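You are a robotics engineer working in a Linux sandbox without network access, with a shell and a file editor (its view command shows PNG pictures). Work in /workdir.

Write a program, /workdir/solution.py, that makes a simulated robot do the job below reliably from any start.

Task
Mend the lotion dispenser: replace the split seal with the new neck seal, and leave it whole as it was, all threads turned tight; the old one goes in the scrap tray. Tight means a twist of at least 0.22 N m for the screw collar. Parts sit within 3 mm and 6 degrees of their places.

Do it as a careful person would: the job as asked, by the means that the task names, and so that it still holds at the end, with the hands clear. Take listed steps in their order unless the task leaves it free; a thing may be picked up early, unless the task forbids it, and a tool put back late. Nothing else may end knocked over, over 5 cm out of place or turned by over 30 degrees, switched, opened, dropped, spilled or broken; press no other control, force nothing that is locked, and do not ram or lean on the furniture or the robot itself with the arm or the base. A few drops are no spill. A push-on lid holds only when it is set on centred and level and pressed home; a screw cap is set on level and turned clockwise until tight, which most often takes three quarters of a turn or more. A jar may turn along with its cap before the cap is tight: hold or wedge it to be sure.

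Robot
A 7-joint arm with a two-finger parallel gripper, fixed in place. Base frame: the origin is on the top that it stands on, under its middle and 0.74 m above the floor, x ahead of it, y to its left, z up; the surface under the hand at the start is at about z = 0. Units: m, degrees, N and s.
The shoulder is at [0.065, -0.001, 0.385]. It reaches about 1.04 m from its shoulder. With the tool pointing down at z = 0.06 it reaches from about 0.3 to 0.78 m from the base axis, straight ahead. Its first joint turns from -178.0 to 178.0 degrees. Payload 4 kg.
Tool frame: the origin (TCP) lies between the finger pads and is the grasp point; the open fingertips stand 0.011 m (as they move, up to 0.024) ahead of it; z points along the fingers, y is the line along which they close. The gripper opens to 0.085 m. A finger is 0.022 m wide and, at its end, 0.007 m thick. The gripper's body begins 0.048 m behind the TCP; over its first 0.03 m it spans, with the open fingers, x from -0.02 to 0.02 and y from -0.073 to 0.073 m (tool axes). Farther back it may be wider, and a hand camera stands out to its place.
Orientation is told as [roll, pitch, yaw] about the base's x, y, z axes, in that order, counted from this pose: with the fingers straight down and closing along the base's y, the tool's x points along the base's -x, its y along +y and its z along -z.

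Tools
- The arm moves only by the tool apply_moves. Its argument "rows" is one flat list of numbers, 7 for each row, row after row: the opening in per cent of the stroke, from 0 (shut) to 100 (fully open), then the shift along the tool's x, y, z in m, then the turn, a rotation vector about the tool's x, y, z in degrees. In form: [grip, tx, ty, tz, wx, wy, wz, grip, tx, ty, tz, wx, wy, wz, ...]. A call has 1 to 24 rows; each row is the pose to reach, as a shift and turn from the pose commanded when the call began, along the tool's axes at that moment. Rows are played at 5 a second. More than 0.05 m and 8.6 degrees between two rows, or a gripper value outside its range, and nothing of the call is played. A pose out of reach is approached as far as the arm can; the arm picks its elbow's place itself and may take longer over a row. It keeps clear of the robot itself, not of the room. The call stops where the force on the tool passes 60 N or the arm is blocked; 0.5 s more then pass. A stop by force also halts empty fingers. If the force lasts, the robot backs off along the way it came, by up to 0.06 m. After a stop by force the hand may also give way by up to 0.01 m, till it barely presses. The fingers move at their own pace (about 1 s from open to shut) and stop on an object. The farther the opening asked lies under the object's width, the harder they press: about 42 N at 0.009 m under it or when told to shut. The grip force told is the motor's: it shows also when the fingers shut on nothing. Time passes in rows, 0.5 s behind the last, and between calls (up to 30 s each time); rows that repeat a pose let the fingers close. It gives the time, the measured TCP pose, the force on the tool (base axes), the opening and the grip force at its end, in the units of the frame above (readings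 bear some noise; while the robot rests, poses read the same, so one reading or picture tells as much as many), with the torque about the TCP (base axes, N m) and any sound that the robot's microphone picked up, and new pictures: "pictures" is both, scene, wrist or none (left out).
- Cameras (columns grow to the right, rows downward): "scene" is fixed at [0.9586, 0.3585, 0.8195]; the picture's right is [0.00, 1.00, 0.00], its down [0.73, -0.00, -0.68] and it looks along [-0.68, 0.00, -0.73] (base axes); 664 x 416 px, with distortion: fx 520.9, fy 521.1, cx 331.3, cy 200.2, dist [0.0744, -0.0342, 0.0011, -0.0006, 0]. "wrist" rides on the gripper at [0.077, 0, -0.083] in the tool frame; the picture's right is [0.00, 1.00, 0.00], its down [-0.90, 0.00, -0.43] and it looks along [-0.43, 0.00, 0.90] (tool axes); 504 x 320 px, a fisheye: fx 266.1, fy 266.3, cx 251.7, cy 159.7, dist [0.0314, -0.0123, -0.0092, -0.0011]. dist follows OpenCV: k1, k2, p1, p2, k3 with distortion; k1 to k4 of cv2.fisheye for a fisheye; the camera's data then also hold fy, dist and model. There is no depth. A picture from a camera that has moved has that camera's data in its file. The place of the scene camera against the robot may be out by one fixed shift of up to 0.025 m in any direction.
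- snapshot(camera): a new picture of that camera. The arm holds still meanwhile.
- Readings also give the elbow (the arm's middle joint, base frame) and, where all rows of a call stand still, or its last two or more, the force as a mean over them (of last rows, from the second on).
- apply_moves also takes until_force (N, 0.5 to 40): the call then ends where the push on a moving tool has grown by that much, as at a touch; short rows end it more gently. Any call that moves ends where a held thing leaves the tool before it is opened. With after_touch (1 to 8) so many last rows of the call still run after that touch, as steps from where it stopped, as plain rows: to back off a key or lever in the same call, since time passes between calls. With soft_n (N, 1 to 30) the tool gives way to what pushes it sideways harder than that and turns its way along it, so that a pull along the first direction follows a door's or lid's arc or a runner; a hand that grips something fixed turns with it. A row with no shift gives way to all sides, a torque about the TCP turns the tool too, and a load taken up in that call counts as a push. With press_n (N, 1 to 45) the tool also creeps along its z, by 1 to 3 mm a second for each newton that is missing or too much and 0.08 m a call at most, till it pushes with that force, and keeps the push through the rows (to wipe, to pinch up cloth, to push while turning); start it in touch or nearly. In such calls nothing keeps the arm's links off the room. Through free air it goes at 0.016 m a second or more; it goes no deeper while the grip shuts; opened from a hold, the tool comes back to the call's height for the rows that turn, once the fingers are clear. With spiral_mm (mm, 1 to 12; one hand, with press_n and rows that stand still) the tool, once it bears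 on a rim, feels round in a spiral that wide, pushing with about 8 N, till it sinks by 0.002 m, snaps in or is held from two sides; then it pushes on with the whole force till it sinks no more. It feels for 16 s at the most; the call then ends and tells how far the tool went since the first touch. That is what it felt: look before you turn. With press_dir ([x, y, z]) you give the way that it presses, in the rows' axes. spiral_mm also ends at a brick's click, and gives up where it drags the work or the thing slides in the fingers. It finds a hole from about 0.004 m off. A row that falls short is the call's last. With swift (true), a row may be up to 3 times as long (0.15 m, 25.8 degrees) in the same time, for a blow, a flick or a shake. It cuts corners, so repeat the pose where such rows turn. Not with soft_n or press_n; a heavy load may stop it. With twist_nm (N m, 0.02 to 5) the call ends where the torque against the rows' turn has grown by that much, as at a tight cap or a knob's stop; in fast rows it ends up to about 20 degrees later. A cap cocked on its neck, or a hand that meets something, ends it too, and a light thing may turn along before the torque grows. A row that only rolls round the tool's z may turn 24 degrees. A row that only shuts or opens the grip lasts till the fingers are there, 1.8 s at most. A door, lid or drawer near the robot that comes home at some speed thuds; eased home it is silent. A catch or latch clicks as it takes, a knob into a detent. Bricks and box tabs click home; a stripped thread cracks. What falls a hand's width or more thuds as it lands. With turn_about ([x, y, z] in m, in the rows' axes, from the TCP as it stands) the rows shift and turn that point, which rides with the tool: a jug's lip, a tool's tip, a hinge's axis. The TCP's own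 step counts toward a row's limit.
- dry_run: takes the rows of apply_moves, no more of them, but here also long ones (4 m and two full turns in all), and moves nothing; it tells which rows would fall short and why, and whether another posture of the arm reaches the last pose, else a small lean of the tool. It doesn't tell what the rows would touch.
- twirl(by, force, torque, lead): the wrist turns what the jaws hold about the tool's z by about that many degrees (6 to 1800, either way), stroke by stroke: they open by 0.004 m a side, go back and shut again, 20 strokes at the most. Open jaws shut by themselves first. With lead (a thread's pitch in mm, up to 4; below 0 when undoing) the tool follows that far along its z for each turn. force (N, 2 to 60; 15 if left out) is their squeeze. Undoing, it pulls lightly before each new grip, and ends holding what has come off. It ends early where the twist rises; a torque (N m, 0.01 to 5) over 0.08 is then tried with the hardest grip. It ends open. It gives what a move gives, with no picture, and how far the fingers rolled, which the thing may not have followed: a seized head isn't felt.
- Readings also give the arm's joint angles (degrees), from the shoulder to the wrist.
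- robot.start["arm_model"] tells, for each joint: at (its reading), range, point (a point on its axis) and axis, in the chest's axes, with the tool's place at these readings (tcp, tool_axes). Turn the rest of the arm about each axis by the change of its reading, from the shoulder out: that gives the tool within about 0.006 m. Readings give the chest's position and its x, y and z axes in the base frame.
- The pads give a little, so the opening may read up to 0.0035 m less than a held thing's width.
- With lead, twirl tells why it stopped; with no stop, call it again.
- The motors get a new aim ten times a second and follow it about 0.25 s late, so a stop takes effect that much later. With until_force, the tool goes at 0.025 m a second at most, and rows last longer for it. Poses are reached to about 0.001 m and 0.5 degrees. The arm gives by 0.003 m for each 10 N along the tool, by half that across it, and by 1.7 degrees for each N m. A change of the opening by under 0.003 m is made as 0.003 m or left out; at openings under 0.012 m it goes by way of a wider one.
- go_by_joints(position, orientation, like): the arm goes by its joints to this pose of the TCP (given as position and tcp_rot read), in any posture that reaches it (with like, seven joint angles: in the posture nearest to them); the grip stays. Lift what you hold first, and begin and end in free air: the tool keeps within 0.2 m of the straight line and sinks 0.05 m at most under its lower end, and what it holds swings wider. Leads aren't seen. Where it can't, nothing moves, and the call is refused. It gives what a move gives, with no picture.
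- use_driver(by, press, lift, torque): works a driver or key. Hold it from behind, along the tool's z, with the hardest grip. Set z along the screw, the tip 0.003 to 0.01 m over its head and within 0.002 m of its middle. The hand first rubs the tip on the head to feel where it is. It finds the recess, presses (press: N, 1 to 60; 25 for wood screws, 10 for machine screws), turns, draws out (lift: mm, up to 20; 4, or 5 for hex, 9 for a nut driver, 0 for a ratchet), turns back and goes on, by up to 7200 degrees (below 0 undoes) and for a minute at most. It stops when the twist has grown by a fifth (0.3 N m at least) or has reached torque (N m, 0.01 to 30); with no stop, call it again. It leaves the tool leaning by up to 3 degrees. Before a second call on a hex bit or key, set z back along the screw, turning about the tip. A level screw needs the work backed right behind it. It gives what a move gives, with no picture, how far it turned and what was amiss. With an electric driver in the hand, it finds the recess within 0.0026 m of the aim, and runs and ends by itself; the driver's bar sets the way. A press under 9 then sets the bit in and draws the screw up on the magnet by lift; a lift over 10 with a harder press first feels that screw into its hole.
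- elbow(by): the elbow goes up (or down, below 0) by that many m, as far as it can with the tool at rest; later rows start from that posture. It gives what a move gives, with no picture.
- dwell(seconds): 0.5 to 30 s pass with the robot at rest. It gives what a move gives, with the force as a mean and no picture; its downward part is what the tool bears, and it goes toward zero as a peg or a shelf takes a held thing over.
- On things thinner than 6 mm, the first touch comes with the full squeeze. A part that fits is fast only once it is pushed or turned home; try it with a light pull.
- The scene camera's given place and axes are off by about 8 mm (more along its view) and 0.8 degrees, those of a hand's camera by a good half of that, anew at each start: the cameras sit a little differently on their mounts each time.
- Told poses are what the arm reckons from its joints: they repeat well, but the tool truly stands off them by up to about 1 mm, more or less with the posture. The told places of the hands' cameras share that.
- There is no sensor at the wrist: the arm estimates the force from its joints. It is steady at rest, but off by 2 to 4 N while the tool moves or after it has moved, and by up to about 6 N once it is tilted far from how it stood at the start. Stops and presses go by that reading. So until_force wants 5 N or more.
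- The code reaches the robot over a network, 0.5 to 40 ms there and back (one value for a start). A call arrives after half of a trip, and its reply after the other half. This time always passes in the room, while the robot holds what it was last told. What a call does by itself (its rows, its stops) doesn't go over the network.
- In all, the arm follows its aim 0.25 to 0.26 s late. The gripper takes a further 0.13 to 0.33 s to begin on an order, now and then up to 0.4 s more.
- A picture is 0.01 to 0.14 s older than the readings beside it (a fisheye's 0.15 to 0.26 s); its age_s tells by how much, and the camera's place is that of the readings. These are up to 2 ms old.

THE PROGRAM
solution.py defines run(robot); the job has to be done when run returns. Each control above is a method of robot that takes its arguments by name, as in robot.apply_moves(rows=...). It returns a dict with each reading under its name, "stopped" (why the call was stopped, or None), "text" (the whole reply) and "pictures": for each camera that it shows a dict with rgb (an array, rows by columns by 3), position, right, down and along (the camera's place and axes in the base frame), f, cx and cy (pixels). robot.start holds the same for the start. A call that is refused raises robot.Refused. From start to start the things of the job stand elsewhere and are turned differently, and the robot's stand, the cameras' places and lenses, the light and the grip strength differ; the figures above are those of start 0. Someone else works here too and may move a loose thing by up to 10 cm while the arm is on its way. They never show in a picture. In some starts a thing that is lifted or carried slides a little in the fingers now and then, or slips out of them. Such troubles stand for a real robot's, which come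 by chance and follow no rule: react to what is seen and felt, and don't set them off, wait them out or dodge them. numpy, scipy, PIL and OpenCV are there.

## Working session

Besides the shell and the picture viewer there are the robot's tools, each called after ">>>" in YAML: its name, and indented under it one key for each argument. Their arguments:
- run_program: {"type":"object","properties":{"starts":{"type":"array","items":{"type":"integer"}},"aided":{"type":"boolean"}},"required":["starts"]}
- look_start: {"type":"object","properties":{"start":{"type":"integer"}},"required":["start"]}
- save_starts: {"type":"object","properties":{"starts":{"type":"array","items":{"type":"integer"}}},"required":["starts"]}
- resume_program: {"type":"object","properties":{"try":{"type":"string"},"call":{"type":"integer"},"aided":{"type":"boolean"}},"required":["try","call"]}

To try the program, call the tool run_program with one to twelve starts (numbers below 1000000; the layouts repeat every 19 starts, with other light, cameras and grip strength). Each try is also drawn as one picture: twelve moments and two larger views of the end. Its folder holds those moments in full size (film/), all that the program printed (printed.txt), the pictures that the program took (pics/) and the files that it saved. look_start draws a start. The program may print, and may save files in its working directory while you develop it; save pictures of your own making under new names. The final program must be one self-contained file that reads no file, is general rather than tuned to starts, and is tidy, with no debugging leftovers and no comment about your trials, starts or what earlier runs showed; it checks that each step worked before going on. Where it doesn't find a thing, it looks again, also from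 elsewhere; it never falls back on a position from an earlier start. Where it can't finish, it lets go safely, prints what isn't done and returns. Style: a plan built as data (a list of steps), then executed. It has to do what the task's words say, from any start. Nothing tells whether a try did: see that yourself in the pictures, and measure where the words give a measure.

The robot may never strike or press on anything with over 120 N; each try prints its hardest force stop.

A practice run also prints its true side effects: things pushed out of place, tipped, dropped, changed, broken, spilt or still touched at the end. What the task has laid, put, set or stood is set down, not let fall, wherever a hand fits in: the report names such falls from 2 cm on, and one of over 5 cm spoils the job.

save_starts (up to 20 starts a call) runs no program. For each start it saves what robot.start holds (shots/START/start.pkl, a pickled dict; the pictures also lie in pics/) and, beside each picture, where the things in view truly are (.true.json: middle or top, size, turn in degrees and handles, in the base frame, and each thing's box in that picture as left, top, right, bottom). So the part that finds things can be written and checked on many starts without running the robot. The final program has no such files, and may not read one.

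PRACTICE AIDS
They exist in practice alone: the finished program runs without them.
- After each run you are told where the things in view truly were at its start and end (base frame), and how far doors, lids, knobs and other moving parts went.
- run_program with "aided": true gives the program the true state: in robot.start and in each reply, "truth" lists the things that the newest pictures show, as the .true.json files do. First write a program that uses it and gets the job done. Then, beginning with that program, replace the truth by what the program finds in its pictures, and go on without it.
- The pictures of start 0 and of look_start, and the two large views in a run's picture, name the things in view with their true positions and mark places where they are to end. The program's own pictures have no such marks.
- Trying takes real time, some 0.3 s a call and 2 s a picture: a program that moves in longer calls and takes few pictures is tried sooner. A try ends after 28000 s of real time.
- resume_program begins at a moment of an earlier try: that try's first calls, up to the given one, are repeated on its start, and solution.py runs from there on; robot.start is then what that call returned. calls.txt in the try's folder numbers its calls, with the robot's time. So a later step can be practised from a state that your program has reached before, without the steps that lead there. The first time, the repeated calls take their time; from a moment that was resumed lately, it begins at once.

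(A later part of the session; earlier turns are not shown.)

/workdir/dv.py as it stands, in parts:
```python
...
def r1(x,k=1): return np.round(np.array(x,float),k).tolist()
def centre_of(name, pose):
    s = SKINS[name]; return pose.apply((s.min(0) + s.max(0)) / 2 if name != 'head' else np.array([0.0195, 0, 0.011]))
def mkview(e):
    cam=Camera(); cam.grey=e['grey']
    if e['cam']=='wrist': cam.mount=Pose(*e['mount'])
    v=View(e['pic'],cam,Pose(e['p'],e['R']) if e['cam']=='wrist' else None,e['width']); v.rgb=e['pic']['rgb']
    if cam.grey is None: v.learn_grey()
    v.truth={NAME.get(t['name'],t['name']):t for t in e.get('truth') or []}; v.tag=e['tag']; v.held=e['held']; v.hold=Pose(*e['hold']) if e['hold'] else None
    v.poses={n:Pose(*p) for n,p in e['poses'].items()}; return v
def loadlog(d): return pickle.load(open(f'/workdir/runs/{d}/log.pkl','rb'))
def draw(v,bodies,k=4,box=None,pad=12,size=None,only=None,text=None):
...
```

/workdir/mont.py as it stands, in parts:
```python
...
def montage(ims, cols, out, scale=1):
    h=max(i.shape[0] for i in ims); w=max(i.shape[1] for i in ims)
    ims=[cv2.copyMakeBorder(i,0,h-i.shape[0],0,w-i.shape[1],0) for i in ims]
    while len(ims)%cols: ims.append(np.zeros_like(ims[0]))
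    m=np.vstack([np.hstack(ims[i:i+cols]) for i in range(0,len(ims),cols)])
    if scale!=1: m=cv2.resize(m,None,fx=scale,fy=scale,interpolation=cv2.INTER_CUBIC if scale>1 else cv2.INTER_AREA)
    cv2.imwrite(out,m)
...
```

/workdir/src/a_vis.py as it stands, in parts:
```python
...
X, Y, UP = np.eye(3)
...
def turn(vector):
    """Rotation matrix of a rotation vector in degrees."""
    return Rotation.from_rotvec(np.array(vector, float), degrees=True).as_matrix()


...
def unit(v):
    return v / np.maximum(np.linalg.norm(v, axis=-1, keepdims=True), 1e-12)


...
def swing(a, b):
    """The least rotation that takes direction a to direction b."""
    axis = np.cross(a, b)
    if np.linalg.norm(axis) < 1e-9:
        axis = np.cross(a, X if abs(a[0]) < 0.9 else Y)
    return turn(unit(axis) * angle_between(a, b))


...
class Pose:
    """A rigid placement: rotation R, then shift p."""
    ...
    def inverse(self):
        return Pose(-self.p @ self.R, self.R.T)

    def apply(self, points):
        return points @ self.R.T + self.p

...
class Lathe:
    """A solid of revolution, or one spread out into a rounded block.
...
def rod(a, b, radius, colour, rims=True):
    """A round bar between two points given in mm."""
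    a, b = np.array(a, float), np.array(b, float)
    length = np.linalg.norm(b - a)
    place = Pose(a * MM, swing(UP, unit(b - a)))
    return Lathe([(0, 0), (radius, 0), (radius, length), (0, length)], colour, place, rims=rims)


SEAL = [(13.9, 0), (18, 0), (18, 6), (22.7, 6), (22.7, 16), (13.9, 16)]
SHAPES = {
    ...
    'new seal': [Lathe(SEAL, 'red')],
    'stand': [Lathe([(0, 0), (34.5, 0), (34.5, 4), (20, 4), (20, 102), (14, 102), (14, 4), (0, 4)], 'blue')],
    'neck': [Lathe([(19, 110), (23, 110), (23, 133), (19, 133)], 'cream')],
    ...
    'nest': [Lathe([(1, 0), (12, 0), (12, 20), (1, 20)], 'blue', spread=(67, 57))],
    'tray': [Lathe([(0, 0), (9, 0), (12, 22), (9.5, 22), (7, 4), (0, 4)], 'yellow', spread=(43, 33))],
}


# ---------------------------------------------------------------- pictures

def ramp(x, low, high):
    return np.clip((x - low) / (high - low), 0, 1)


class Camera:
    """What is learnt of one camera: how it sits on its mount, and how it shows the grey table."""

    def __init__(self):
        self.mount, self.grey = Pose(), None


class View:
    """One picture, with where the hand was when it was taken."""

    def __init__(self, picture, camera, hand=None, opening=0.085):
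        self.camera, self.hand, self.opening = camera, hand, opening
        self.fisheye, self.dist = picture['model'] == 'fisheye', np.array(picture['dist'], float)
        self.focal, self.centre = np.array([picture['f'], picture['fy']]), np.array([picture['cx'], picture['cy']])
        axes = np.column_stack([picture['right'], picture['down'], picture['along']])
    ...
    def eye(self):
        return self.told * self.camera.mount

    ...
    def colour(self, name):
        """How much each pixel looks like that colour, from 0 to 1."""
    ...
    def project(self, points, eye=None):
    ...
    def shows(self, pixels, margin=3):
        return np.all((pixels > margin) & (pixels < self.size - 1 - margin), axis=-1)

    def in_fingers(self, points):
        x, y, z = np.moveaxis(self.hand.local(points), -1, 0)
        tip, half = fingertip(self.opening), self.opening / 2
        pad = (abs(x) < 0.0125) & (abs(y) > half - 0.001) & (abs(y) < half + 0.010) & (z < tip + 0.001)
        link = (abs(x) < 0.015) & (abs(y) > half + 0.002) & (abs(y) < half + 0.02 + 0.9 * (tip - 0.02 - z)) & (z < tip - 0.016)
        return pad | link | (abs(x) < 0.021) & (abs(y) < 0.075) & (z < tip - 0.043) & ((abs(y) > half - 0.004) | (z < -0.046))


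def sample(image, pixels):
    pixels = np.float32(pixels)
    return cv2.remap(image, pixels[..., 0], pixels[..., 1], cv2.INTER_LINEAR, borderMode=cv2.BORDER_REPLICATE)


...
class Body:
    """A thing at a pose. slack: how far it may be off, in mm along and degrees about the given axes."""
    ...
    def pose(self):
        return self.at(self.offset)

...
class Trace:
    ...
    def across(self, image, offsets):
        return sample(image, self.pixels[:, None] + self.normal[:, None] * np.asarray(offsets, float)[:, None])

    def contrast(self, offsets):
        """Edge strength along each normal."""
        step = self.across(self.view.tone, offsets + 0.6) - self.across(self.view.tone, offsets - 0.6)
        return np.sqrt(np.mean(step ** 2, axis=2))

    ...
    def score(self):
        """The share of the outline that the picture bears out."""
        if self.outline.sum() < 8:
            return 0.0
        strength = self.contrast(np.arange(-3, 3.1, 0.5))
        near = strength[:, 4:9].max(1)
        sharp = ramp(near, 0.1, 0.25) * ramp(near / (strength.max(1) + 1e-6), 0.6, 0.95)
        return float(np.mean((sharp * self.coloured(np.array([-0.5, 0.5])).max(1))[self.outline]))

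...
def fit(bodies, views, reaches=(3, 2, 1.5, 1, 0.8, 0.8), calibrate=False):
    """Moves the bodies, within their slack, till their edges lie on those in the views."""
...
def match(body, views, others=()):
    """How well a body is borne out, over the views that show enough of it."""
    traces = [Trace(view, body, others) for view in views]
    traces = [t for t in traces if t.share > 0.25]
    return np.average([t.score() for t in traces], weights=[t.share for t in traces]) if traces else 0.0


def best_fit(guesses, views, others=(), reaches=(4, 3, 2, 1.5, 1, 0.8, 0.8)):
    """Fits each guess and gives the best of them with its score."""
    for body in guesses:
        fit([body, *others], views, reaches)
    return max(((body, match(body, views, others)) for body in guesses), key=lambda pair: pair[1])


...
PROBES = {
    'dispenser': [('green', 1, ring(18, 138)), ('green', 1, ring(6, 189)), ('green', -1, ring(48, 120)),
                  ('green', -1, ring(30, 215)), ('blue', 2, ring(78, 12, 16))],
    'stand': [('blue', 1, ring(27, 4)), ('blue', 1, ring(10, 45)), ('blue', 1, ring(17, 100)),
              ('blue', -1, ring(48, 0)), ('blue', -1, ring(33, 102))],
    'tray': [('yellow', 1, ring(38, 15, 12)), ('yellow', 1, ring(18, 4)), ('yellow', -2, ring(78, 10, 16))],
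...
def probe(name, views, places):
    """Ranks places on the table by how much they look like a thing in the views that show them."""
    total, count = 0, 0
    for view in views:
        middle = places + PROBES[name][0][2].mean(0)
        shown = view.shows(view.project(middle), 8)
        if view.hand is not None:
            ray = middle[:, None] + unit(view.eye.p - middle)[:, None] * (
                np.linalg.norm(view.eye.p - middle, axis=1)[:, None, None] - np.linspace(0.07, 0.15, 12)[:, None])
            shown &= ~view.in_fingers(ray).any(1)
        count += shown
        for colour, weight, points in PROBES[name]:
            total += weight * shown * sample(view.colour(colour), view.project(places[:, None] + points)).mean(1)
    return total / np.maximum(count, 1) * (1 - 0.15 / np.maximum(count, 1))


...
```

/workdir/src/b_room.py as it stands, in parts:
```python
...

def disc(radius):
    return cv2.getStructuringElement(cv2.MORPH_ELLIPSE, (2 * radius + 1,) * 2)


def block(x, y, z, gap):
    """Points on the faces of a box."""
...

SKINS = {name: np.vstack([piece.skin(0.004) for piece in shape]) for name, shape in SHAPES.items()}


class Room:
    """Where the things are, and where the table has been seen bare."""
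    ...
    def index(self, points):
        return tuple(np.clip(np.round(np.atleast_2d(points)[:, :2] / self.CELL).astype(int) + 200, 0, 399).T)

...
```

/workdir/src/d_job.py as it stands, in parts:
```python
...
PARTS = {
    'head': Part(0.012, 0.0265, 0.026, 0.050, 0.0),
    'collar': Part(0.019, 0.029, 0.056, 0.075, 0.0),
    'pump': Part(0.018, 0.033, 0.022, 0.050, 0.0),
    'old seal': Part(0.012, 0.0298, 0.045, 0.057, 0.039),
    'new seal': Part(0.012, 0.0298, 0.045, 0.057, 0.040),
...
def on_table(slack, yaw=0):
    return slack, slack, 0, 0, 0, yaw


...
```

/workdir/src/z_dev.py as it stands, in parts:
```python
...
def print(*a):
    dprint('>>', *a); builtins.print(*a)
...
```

View /workdir/start0/pics/000_scene.png

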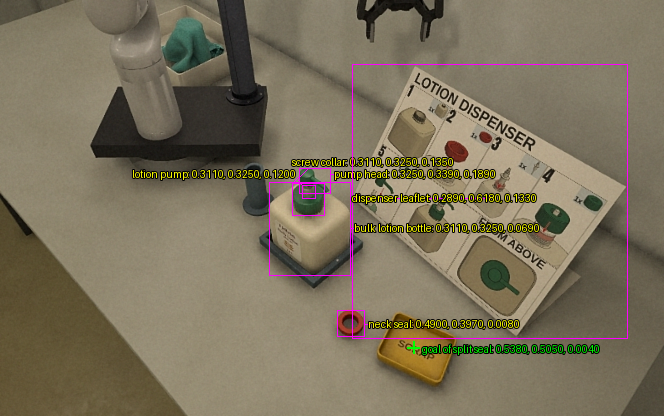

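```bash
cd /workdir && python3 - <<'E'
import re
s=open('src/a_vis.py').read()
a=s.index("SEAL = [("); b=s.index("    'stand': [Lathe")
s=s[:a]+'''SEAL = [(14.1, 0), (18, 0), (18, 6), (22.8, 6), (22.8, 15.6), (14.1, 15.6)]
SQUEEZED_SEAL = [(12.4, 0), (16, 0), (16, 6), (20.1, 6), (20.1, 15.6), (12.4, 15.6)]
SHAPES = {
    'head': [Lathe([(0, 12), (5, 12), (5, 0), (12.9, 0), (12.9, 19.8), (12.3, 21.7), (0, 21.7)], 'green'),
             rod((10, 0, 16.5), (43.2, 0, 16.3), 3.9, 'green', rims=False),
             rod((43.2, 0, 16.3), (50.8, 0, 10.3), 3.9, 'green')],
    'collar': [Lathe([(25, 0), (27.6, 0), (28.3, 28), (11.8, 28), (11.8, 26), (25, 26)], 'green')],
    'pump': [Lathe([(0, -95), (4, -95), (4, -49), (13, -37), (13, 0), (22, 0), (22, 3), (10.7, 3), (10.7, 26.8),
                    (5, 26.8), (5, 33.5), (7.6, 33.5), (7.6, 35.5), (5, 35.5), (5, 47), (0, 47)], 'white')],
    'old seal': [Lathe(SEAL, 'black')],
    'new seal': [Lathe(SEAL, 'red')],
    'squeezed old seal': [Lathe(SQUEEZED_SEAL, 'black', spread=(2.6, 0))],
    'squeezed new seal': [Lathe(SQUEEZED_SEAL, 'red', spread=(2.6, 0))],
'''+s[b:]
open('src/a_vis.py','w').write(s)
E
cat > e11.py <<'E'
from dv import *
for run in sys.argv[1:]:
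    log=loadlog(run)
    for i,e in enumerate(log):
        if not e['held'] or 'check_hold' not in e['tag']: continue
        v=mkview(e); name=v.held; part=PARTS[name]; hand=v.hand
        exp=hand*v.hold.inverse()
        t=v.truth.get(name)
        if t is None: continue
        # truth-near start
        ax=hand.R@np.array([0,0,-1.])
        nm='squeezed '+name if 'seal' in name else name
        if 'seal' in name:
            x=unit(hand.R[:,0]-exp.axis*(hand.R[:,0]@exp.axis)); exp=Pose(exp.p,np.c_[x,np.cross(exp.axis,x),exp.axis])
        out=[]
        for tilt in (0,-6,6,-12,12):
            b=Body(nm,exp,(3,0.5,3,0.7,8,8*(name=='head')),hand.R,part.middle*UP); b.offset[4]=tilt
            fit([b],[v],(4,3,2,1.5,1,.8,.8)); sc=match(b,[v])
            out.append(f"{sc:.2f} t{b.pose.tilt:4.1f} e{r1((centre_of(name,b.pose)-t['centre'])*1000)}")
        print(run,i,name,'true tilt',t['tilt'],' | '.join(out))
E
python3 e11.py 017_start5 017_start4
```

```text
017_start5 9 head true tilt 0 0.86 t 1.0 e[0.1, 0.2, -0.1] | 0.85 t 0.8 e[0.1, 0.2, -0.0] | 0.86 t 1.0 e[0.1, 0.2, -0.1] | 0.86 t 0.9 e[0.2, 0.3, 0.0] | 0.85 t 0.9 e[0.1, 0.2, -0.1]
017_start5 10 head true tilt 4 0.95 t 2.8 e[0.4, -0.0, -0.0] | 0.95 t 2.8 e[0.4, 0.0, -0.0] | 0.95 t 2.9 e[0.3, -0.0, -0.1] | 0.95 t 2.9 e[0.3, -0.0, -0.0] | 0.95 t 2.9 e[0.4, -0.0, -0.0]
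017_start5 13 collar true tilt 0 0.82 t 0.5 e[-0.1, -0.5, 1.9] | 0.81 t 0.5 e[-0.1, -0.5, 1.9] | 0.81 t 0.5 e[-0.1, -0.5, 1.9] | 0.82 t 0.5 e[-0.1, -0.5, 1.9] | 0.82 t 0.6 e[-0.1, -0.5, 1.9]
017_start5 14 collar true tilt 1 0.71 t 1.2 e[-0.2, 1.1, 1.6] | 0.71 t 1.1 e[-0.2, 1.1, 1.6] | 0.71 t 1.1 e[-0.2, 1.1, 1.6] | 0.71 t 1.1 e[-0.3, 0.9, 1.4] | 0.71 t 1.1 e[-0.2, 1.1, 1.6]
017_start5 17 pump true tilt 0 0.82 t 0.2 e[0.0, 0.7, -0.5] | 0.82 t 0.2 e[0.0, 0.7, -0.5] | 0.75 t 1.5 e[0.4, 1.5, -1.5] | 0.41 t12.6 e[-2.1, -3.4, 5.6] | 0.56 t 8.2 e[1.5, 4.6, -3.7]
017_start5 18 pump true tilt 1 0.66 t 0.9 e[-0.2, 0.4, -0.4] | 0.60 t 2.0 e[-0.4, -0.5, 0.2] | 0.56 t 5.4 e[0.4, 2.8, -3.4] | 0.38 t10.5 e[-1.6, -3.7, 6.1] | 0.50 t 8.8 e[0.5, 4.0, -5.1]
017_start5 21 old seal true tilt 1 0.84 t 1.6 e[0.5, -0.0, -0.6] | 0.84 t 1.8 e[0.5, -0.1, -0.7] | 0.84 t 1.7 e[0.5, -0.0, -0.7] | 0.83 t 1.7 e[0.5, -0.0, -0.7] | 0.83 t 1.7 e[0.5, -0.0, -0.7]
017_start5 23 old seal true tilt 6 0.70 t 5.6 e[-0.2, 0.2, -0.6] | 0.69 t 5.7 e[-0.1, 0.3, -0.5] | 0.70 t 5.5 e[-0.2, 0.2, -0.6] | 0.70 t 5.6 e[-0.2, 0.3, -0.6] | 0.69 t 5.7 e[-0.1, 0.3, -0.5]
017_start5 28 new seal true tilt 0 0.93 t 0.1 e[-0.1, 0.8, 0.1] | 0.92 t 0.1 e[-0.1, 0.8, 0.0] | 0.92 t 0.1 e[-0.1, 0.8, 0.0] | 0.73 t12.3 e[-0.6, -0.4, -2.3] | 0.93 t 0.1 e[-0.1, 0.8, 0.1]
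017_start5 29 new seal true tilt 4 0.94 t 4.3 e[0.2, -0.1, 0.7] | 0.94 t 4.4 e[0.2, -0.1, 0.7] | 0.95 t 4.7 e[0.2, -0.2, 0.7] | 0.78 t13.6 e[-0.3, -1.3, -1.8] | 0.95 t 4.7 e[0.2, -0.2, 0.7]
017_start5 32 pump true tilt 0 0.68 t 0.3 e[-0.3, 0.8, -0.2] | 0.61 t 1.2 e[-0.9, -0.5, 0.2] | 0.66 t 2.6 e[-0.1, 1.8, -1.3] | 0.50 t13.8 e[-2.9, -6.3, 4.6] | 0.51 t 9.3 e[0.2, 4.3, -4.7]
017_start5 33 pump true tilt 13 0.47 t 2.1 e[-2.4, -6.7, 5.3] | 0.49 t 6.7 e[-4.0, -8.4, 8.6] | 0.80 t13.8 e[0.6, 0.5, 0.2] | 0.38 t 9.2 e[-5.4, -10.6, 9.0] | 0.80 t13.8 e[0.6, 0.4, 0.0]
017_start5 36 collar true tilt 0 0.64 t 0.2 e[0.7, 0.8, 0.5] | 0.64 t 0.1 e[0.7, 0.8, 0.5] | 0.64 t 0.2 e[0.7, 0.7, 0.4] | 0.64 t 0.2 e[0.7, 0.7, 0.4] | 0.64 t 0.1 e[0.6, 0.6, 0.3]
017_start5 37 collar true tilt 1 0.69 t 1.4 e[0.8, 1.9, 1.6] | 0.69 t 1.4 e[0.8, 1.9, 1.6] | 0.69 t 1.4 e[0.8, 1.9, 1.5] | 0.69 t 1.3 e[0.6, 1.8, 1.3] | 0.69 t 1.4 e[0.8, 1.9, 1.5]
017_start5 42 head true tilt 0 0.95 t 0.7 e[-0.0, 0.6, -0.6] | 0.95 t 0.7 e[-0.0, 0.7, -0.6] | 0.96 t 0.7 e[-0.0, 0.6, -0.6] | 0.95 t 0.8 e[-0.0, 0.6, -0.6] | 0.90 t 2.7 e[-0.7, -0.1, -0.4]
017_start5 43 head true tilt 4 0.94 t 2.9 e[0.2, 0.4, 0.0] | 0.93 t 3.0 e[0.2, 0.4, 0.1] | 0.94 t 3.0 e[0.2, 0.4, 0.1] | 0.93 t 3.0 e[0.2, 0.4, 0.1] | 0.94 t 3.0 e[0.2, 0.4, 0.1]
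017_start4 7 head true tilt 0 0.82 t 0.6 e[-0.0, -0.2, 0.3] | 0.81 t 1.4 e[0.3, -0.2, 0.4] | 0.80 t 0.4 e[-0.4, -0.2, -0.1] | 0.82 t 1.7 e[0.4, -0.2, 0.5] | 0.82 t 7.5 e[-1.9, -0.3, 1.6]
017_start4 8 head true tilt 7 0.86 t 2.8 e[-0.6, -0.1, 0.8] | 0.93 t 6.9 e[0.1, -0.2, 0.0] | 0.84 t 3.9 e[-2.0, -0.0, 2.3] | 0.93 t 6.9 e[0.1, -0.2, 0.0] | 0.77 t 7.4 e[-2.8, 0.1, 3.2]
017_start4 11 collar true tilt 0 0.86 t 0.3 e[-0.7, -0.9, 0.9] | 0.86 t 0.4 e[-0.7, -0.9, 0.9] | 0.86 t 0.4 e[-0.7, -0.9, 0.9] | 0.86 t 0.3 e[-0.7, -0.9, 0.9] | 0.85 t 0.5 e[-0.7, -0.9, 1.0]
017_start4 12 collar true tilt 1 0.76 t 1.8 e[1.5, 0.6, 0.8] | 0.77 t 1.8 e[1.5, 0.6, 0.8] | 0.76 t 1.8 e[1.5, 0.6, 0.8] | 0.70 t 0.5 e[1.5, 0.6, -0.1] | 0.76 t 1.8 e[1.4, 0.6, 0.7]
017_start4 15 pump true tilt 0 0.86 t 0.2 e[-0.3, -0.6, 0.4] | 0.86 t 0.2 e[-0.3, -0.6, 0.4] | 0.86 t 0.2 e[-0.2, -0.6, 0.5] | 0.56 t 6.6 e[-4.4, -1.5, 0.4] | 0.62 t 9.7 e[4.1, 0.4, -2.5]
017_start4 16 pump true tilt 7 0.70 t 5.7 e[0.4, -0.6, -1.2] | 0.71 t 6.9 e[-0.2, -0.5, -0.6] | 0.54 t 0.1 e[2.8, 0.5, -3.0] | 0.71 t 7.0 e[-0.4, -0.4, -0.6] | 0.42 t11.7 e[8.3, 3.3, -4.4]
017_start4 19 old seal true tilt 0 0.83 t 0.5 e[0.1, -0.5, -0.7] | 0.83 t 0.5 e[0.1, -0.5, -0.7] | 0.83 t 0.5 e[0.1, -0.5, -0.6] | 0.83 t 0.6 e[0.0, -0.5, -0.9] | 0.82 t 0.5 e[0.1, -0.5, -0.7]
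017_start4 22 old seal true tilt 0 0.83 t 1.5 e[-1.3, -0.8, -0.9] | 0.83 t 1.6 e[-1.4, -0.8, -1.0] | 0.83 t 1.5 e[-1.4, -0.8, -1.0] | 0.83 t 1.6 e[-1.4, -0.8, -1.0] | 0.83 t 1.6 e[-1.4, -0.8, -1.0]
017_start4 23 old seal true tilt 5 0.88 t 4.7 e[-0.8, -0.8, -1.2] | 0.88 t 4.7 e[-0.8, -0.8, -1.2] | 0.88 t 4.7 e[-0.8, -0.8, -1.2] | 0.88 t 4.7 e[-0.9, -0.8, -1.3] | 0.88 t 4.7 e[-0.9, -0.8, -1.3]
```

```bash
cd /workdir && cat > e12.py <<'E'
from dv import *
ims=[]
for run in ('017_start5','017_start4'):
    log=loadlog(run)
    for i,e in enumerate(log):
        if 'tray' in e['tag'] and e['cam']=='wrist' and 'tray' in e['poses'] and ('check_tray' in e['tag'] or 'check_place' in e['tag']):
            v=mkview(e); b=Body('tray',v.poses['tray'],on_table(8,8))
            others=[Body(v.held,v.hand*v.hold.inverse())] if v.held else []
            b,sc=best_fit([b],[v],others)
            print(run,i,e['tag'],sc)
            ims.append(draw(v,[b]+others,only=['tray'],size=(500,400),text=f'{run} {i} {sc:.2f}'))
montage(ims,2,'v/m.png')
E
python3 e12.py; cat e10.py
```

```text
017_start5 22 old seal tra check_tray 0.4864023625850677
017_start4 20 old seal tra check_tray 0.39231324195861816
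from dv import *
import collections
MK={
'head':(lambda p:[Lathe([(0,12),(5,12),(5,0),(p[0],0),(p[0],p[1]),(p[2],p[3]),(0,p[3])],'green'),rod((10,0,p[4]),(p[5],0,p[6]),p[9],'green',rims=False),rod((p[5],0,p[6]),(p[7],0,p[8]),p[9],'green')],[13,20,11.7,22,16,43,16,50.5,11,4]),
'collar':(lambda p:[Lathe([(p[0],0),(p[1],0),(p[2],p[3]),(p[4],p[3]),(p[4],p[5]),(p[0],p[5])],'green')],[24.5,28,28.2,28.3,12,26]),
'pump':(lambda p:[Lathe([(0,p[0]),(p[1],p[0]),(p[1],p[2]),(p[3],p[4]),(p[3],0),(p[5],0),(p[5],p[6]),(p[7],p[6]),(p[7],p[8]),(p[9],p[8]),(p[9],p[10]-2),(p[11],p[10]-2),(p[11],p[10]),(p[9],p[10]),(p[9],p[12]),(0,p[12])],'white')],[-94.5,3.6,-48.5,12.8,-37.5,21.7,3,11,27,5,35.5,7.5,47.3]),
'held':(lambda p:[Lathe([(p[0],0),(p[1]-4.7,0),(p[1]-4.7,6),(p[1],6),(p[1],16),(p[0],16)],'red',spread=(p[2],0))],[12,20.7,2.0]),
'new seal':(lambda p:[Lathe([(p[0],0),(18,0),(18,p[2]),(p[1],p[2]),(p[1],p[3]),(p[0],p[3])],'red')],[13.9,22.7,6,16]),
}
name=sys.argv[1]; part='new seal' if name=='held' else name
G=[]
for d in sorted(glob.glob('runs/01[78]_start*')):
    log=loadlog(d[5:]); V=[mkview(e) for e in log]; cam=V[6].camera
    if name in('head','collar'):
        W=V[:6]
        for v in W: v.camera=cam
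        G.append((V[6].poses[name],on_table(3,5*(name=='head')),np.eye(3),W[2:],[Body(n,p) for n,p in V[6].poses.items() if n!=name],'cal'))
    for i,v in enumerate(V):
        if v.hand is None: continue
        if v.held==part and V[i-1].held is None and name!='new seal' and v.tag.endswith('check_hold') and part in v.truth and v.truth[part]['tilt']<2:
            P=v.hand*v.hold.inverse()
            if name=='held': P=Pose(P.p,swing(UP,P.axis)@turn(UP*heading(v.hand.R[:,0])))
            G.append((P,(0.4,0.7,0.4,0.3,0.3,2*(name=='head')),v.hand.R,[v],[],'hand'))
        if name!='held' and v.held is None and v.tag.endswith(('locate','check_place')) and name in v.poses and v.tag.startswith(name) and name in v.truth and np.linalg.norm(centre_of(name,v.poses[name])-v.truth[name]['centre'])<0.004:
            G.append((v.poses[name],(3,3,0.3,0,0,5*(name=='head')),np.eye(3),[v],[Body(n,p) for n,p in v.poses.items() if n!=name],'rest'))
if name=='pump':
    for s,i in((9,24),(3,22),(10,22)):
        log=loadlog(f'018_start{s}'); V=[mkview(log[j]) for j in (i-1,i,i+1)]; t=V[1].truth['pump']; SHAPES[name]=MK[name][0](MK[name][1])
        b,sc=best_fit([Body('pump',Pose(np.array(t['centre'])+R[:,2]*0.0235,R),(4,4,1,2,2,8),pivot=(0,0,-0.0235)) for R in (turn(UP*y)@turn(Y*79) for y in range(0,360,15))],V); G.append((b.pose,(3,3,1,2,2,3),np.eye(3),V,[],'lie'))
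if name=='head':
    for s,i in((12,11),(3,11)):
        log=loadlog(f'018_start{s}'); V=[mkview(log[j]) for j in (i-1,i,i+1)]; t=V[1].truth['head']
        b,sc=best_fit([Body('head',Pose(np.array(t['centre'])-R@[0.0195,0,0.011],R),(4,4,2,10,10,8),pivot=(0.0195,0,0.011)) for R in (turn(UP*t['yaw'])@turn(Y*13)@turn(X*90*sg) for sg in(1,-1))],V); G.append((b.pose,(3,3,1,5,5,5),np.eye(3),V,[],'lie'))
print(collections.Counter(g[-1] for g in G))
make,p=MK[name]; p=np.array(p,float); p0=p.copy()
for it in range(4):
    base=make(p); pert=[make(p+0.3*e) for e in np.eye(len(p))]; H=np.eye(len(p))/1.0**2; g=-H@(p-p0); res=collections.defaultdict(list); ims=[]
    for P,slack,axes,views,others,kind in G:
        SHAPES[part]=base; b=Body(part,P,slack,axes,PARTS[part].middle*UP); fit([b]+others,views,(2,1.5,1,0.8)); free=np.flatnonzero(b.slack)
        Js=[];ws=[];ms=[]
        for v in views:
            b.shape=base; tr=Trace(v,b,others); miss,w=tr.pull(1.0 if it else 1.5)
            J=[np.sum((v.project(b.at(b.offset+0.05*np.eye(6)[k]).apply(tr.at))-tr.pixels)*tr.normal,1)/0.05 for k in free]
            eye=b.pose.local(v.eye.p)
            for sh in pert:
                at=np.vstack([s.edges(eye,0.0002)[0] for s in sh]); j=cKDTree(at).query(tr.at)[1]
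                J.append(np.sum((v.project(b.pose.apply(at[j]))-tr.pixels)*tr.normal,1)/0.3)
            Js.append(np.array(J).T); ws.append(w/4); ms.append(miss); res[kind].append(tr.score())
        J=np.vstack(Js); w=np.concatenate(ws); m=np.concatenate(ms); A=J.T@(J*w[:,None]); r=J.T@(w*m); n=len(free)
        A[:n,:n]+=np.diag(1/b.slack[free]**2); r[:n]-=b.offset[free]/b.slack[free]**2; K=np.linalg.solve(A[:n,:n],A[:n,n:])
        H+=A[n:,n:]-A[n:,:n]@K; g+=r[n:]-K.T@r[:n]
    p+=np.linalg.solve(H,g); print(name,r1(p,2),{k:round(float(np.mean(x)),3) for k,x in res.items()})
print('sd',r1(np.sqrt(np.diag(np.linalg.inv(H))),2))
```

View /workdir/v/m.png

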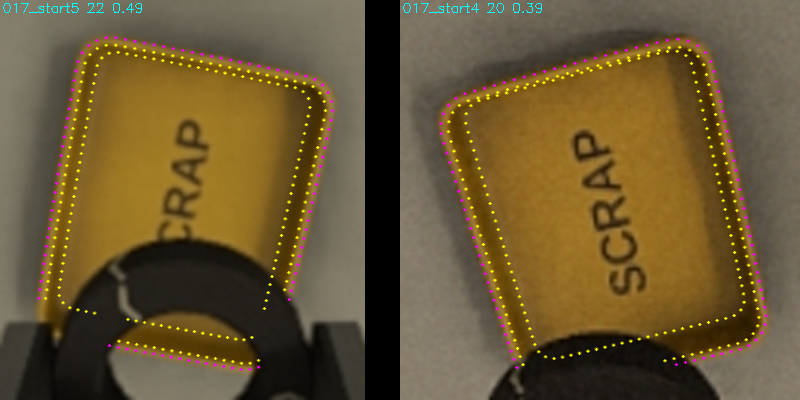

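```bash
cd /workdir && cp -r src src_v1 && python3 - <<'E'
s=open('src/a_vis.py').read()
s=s.replace('''    'tray': [Lathe([(0, 0), (9, 0), (12, 22), (9.5, 22), (7, 4), (0, 4)], 'yellow', spread=(43, 33))],
}
''','''    'tray': [Lathe([(0, 0), (9, 0), (12, 22), (9.5, 22), (7, 4), (0, 4)], 'yellow', spread=(43, 33))],
}
SKINS = {name: np.vstack([piece.skin(0.004) for piece in shape]) for name, shape in SHAPES.items()}

# The directions of each part that may point up when it rests on a level top.
RESTS = {
    'head': [UP, (-0.2, 1, 0), (-0.2, -1, 0), -UP],
    'collar': [UP, X, -UP],
    'pump': [(1, 0, 0.19)],
    'old seal': [UP, X, -UP],
    'new seal': [UP, X, -UP],
}


def resting(name, up, spot, yaw=0.0):
    """The pose of a part that rests with its middle over a spot and the given direction up."""
    R = turn(UP * yaw) @ swing(unit(np.array(up, float)), UP)
    skin = SKINS[name] @ R.T
    return Pose(spot - np.r_[skin.mean(0)[:2], skin[:, 2].min()], R)


def middle(name, pose):
    return pose.apply(SKINS[name].mean(0))
''')
s=s.replace('''        strength = self.contrast(np.arange(-3, 3.1, 0.5))
''','''        if self.body.name == 'tray':
            inside, outside = self.across(self.view.colour('yellow'), [-2.5, 2.5])[self.outline].T
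            return float(np.mean(inside * (1 - outside)))
        strength = self.contrast(np.arange(-3, 3.1, 0.5))
''')
s=s.replace("""        middle = places + PROBES[name][0][2].mean(0)
        shown = view.shows(view.project(middle), 8)
        if view.hand is not None:
            ray = middle[:, None] + unit(view.eye.p - middle)[:, None] * (
                np.linalg.norm(view.eye.p - middle, axis=1)[:, None, None] - np.linspace(0.07, 0.15, 12)[:, None])
            shown &= ~view.in_fingers(ray).any(1)
""","""        shown = view.sees(places + PROBES[name][0][2].mean(0))
""")
s=s.replace('''    def in_fingers(self, points):''','''    def sees(self, points):
        """Whether far points are in the picture and not behind the fingers."""
        shown = self.shows(self.project(points), 8)
        if self.hand is None:
            return shown
        ray = self.eye.p + unit(points - self.eye.p)[:, None] * np.linspace(0.07, 0.15, 12)[:, None]
        return shown & ~self.in_fingers(ray).any(1)

    def in_fingers(self, points):''')
s+='''

def silhouette(view, skin):
    """The pixels that a thing with these surface points covers, and a margin."""
    mask = np.zeros(view.size[::-1], np.uint8)
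    pixels = view.project(skin)
    pixels = np.round(pixels[view.shows(pixels, 0)]).astype(int)
    mask[pixels[:, 1], pixels[:, 0]] = 1
    reach = 0.003 * view.focal[0] / np.linalg.norm(skin - view.eye.p, axis=1).min()
    return cv2.dilate(mask, disc(int(reach) + 1)) > 0


def disc(radius):
    return cv2.getStructuringElement(cv2.MORPH_ELLIPSE, (2 * radius + 1,) * 2)


def spread_out(points, count):
    """Some of the points, as far from one another as may be."""
    chosen, distance = [0], np.full(len(points), np.inf)
    while len(chosen) < count:
        distance = np.minimum(distance, np.linalg.norm((points - points[chosen[-1]])[:, :2], axis=1))
        chosen.append(distance.argmax())
    return points[chosen]


def patterns(name, up):
    """For a part resting one way up: points that show its colour, and points around it that do not."""
    skin = resting(name, up, np.zeros(3)).apply(SKINS[name])
    grid = np.mgrid[-0.12:0.12:0.002, -0.12:0.12:0.002, 0:1].reshape(3, -1).T
    distance, nearest = cKDTree(skin[:, :2]).query(grid[:, :2])
    grid[:, 2] = skin[:, 2].mean()
    covered = distance < 0.0025
    depth = cKDTree(grid[~covered]).query(grid)[0]
    return spread_out(grid[depth > 0.0041], 24), spread_out(grid[abs(distance - 0.008) < 0.001], 24)


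def likely_poses(name, view, colour, spots):
    """For each way that a part may rest, how well a colour map bears that out at each spot, turned the best way."""
    for up in RESTS[name]:
        inside, outside = patterns(name, up)
        yaws = np.arange(0, 360, 360 if name != 'head' and abs(up[2]) == 1 else 10)
        scores = []
        for yaw in yaws:
            shown = sample(colour, view.project(spots[:, None] + np.vstack([inside, outside]) @ turn(UP * yaw).T))
            scores.append(shown[:, :len(inside)].mean(1) - shown[:, len(inside):].mean(1))
        yield up, yaws, np.array(scores)
'''
open('src/a_vis.py','w').write(s)
s=open('src/b_room.py').read()
s=s.replace('''def disc(radius):
    return cv2.getStructuringElement(cv2.MORPH_ELLIPSE, (2 * radius + 1,) * 2)


''','').replace('''SKINS = {name: np.vstack([piece.skin(0.004) for piece in shape]) for name, shape in SHAPES.items()}


''','')
open('src/b_room.py','w').write(s)
E
cat > e13.py <<'E'
from dv import *
ims=[]
name=sys.argv[1]; k=int(sys.argv[2])
for s in (1,3,9,10,12,14):
    log=loadlog(f'018_start{s}')
    idx=[i for i,e in enumerate(log) if e['tag']==name+' drop_test' and e['cam']=='wrist']
    if len(idx)<=k: continue
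    v=mkview(log[idx[k]]); c=v.colour(SHAPES[name][0].colour)
    print(s,idx,v.truth.get(name,{}).get('centre'),v.truth.get(name,{}).get('tilt'))
    im=v.rgb[:,:,::-1].copy(); ims+= [im, np.uint8(255*np.dstack([c]*3))]
montage(ims,4,'v/m.png',0.75)
E
python3 e13.py pump 0
```

```text
1 [22] [0.479, -0.562, -0.723] 79
3 [19, 21, 22, 23] [0.384, 0.23, 0.017] 79
9 [21, 23, 24, 25] [0.37, 0.41, 0.017] 79
10 [19, 21, 22, 23] [0.423, -0.156, 0.017] 79
12 [22, 24, 25, 26] [0.399, 0.416, 0.019] 85
14 [22, 24, 25, 26] [0.435, -0.09, 0.017] 80
```

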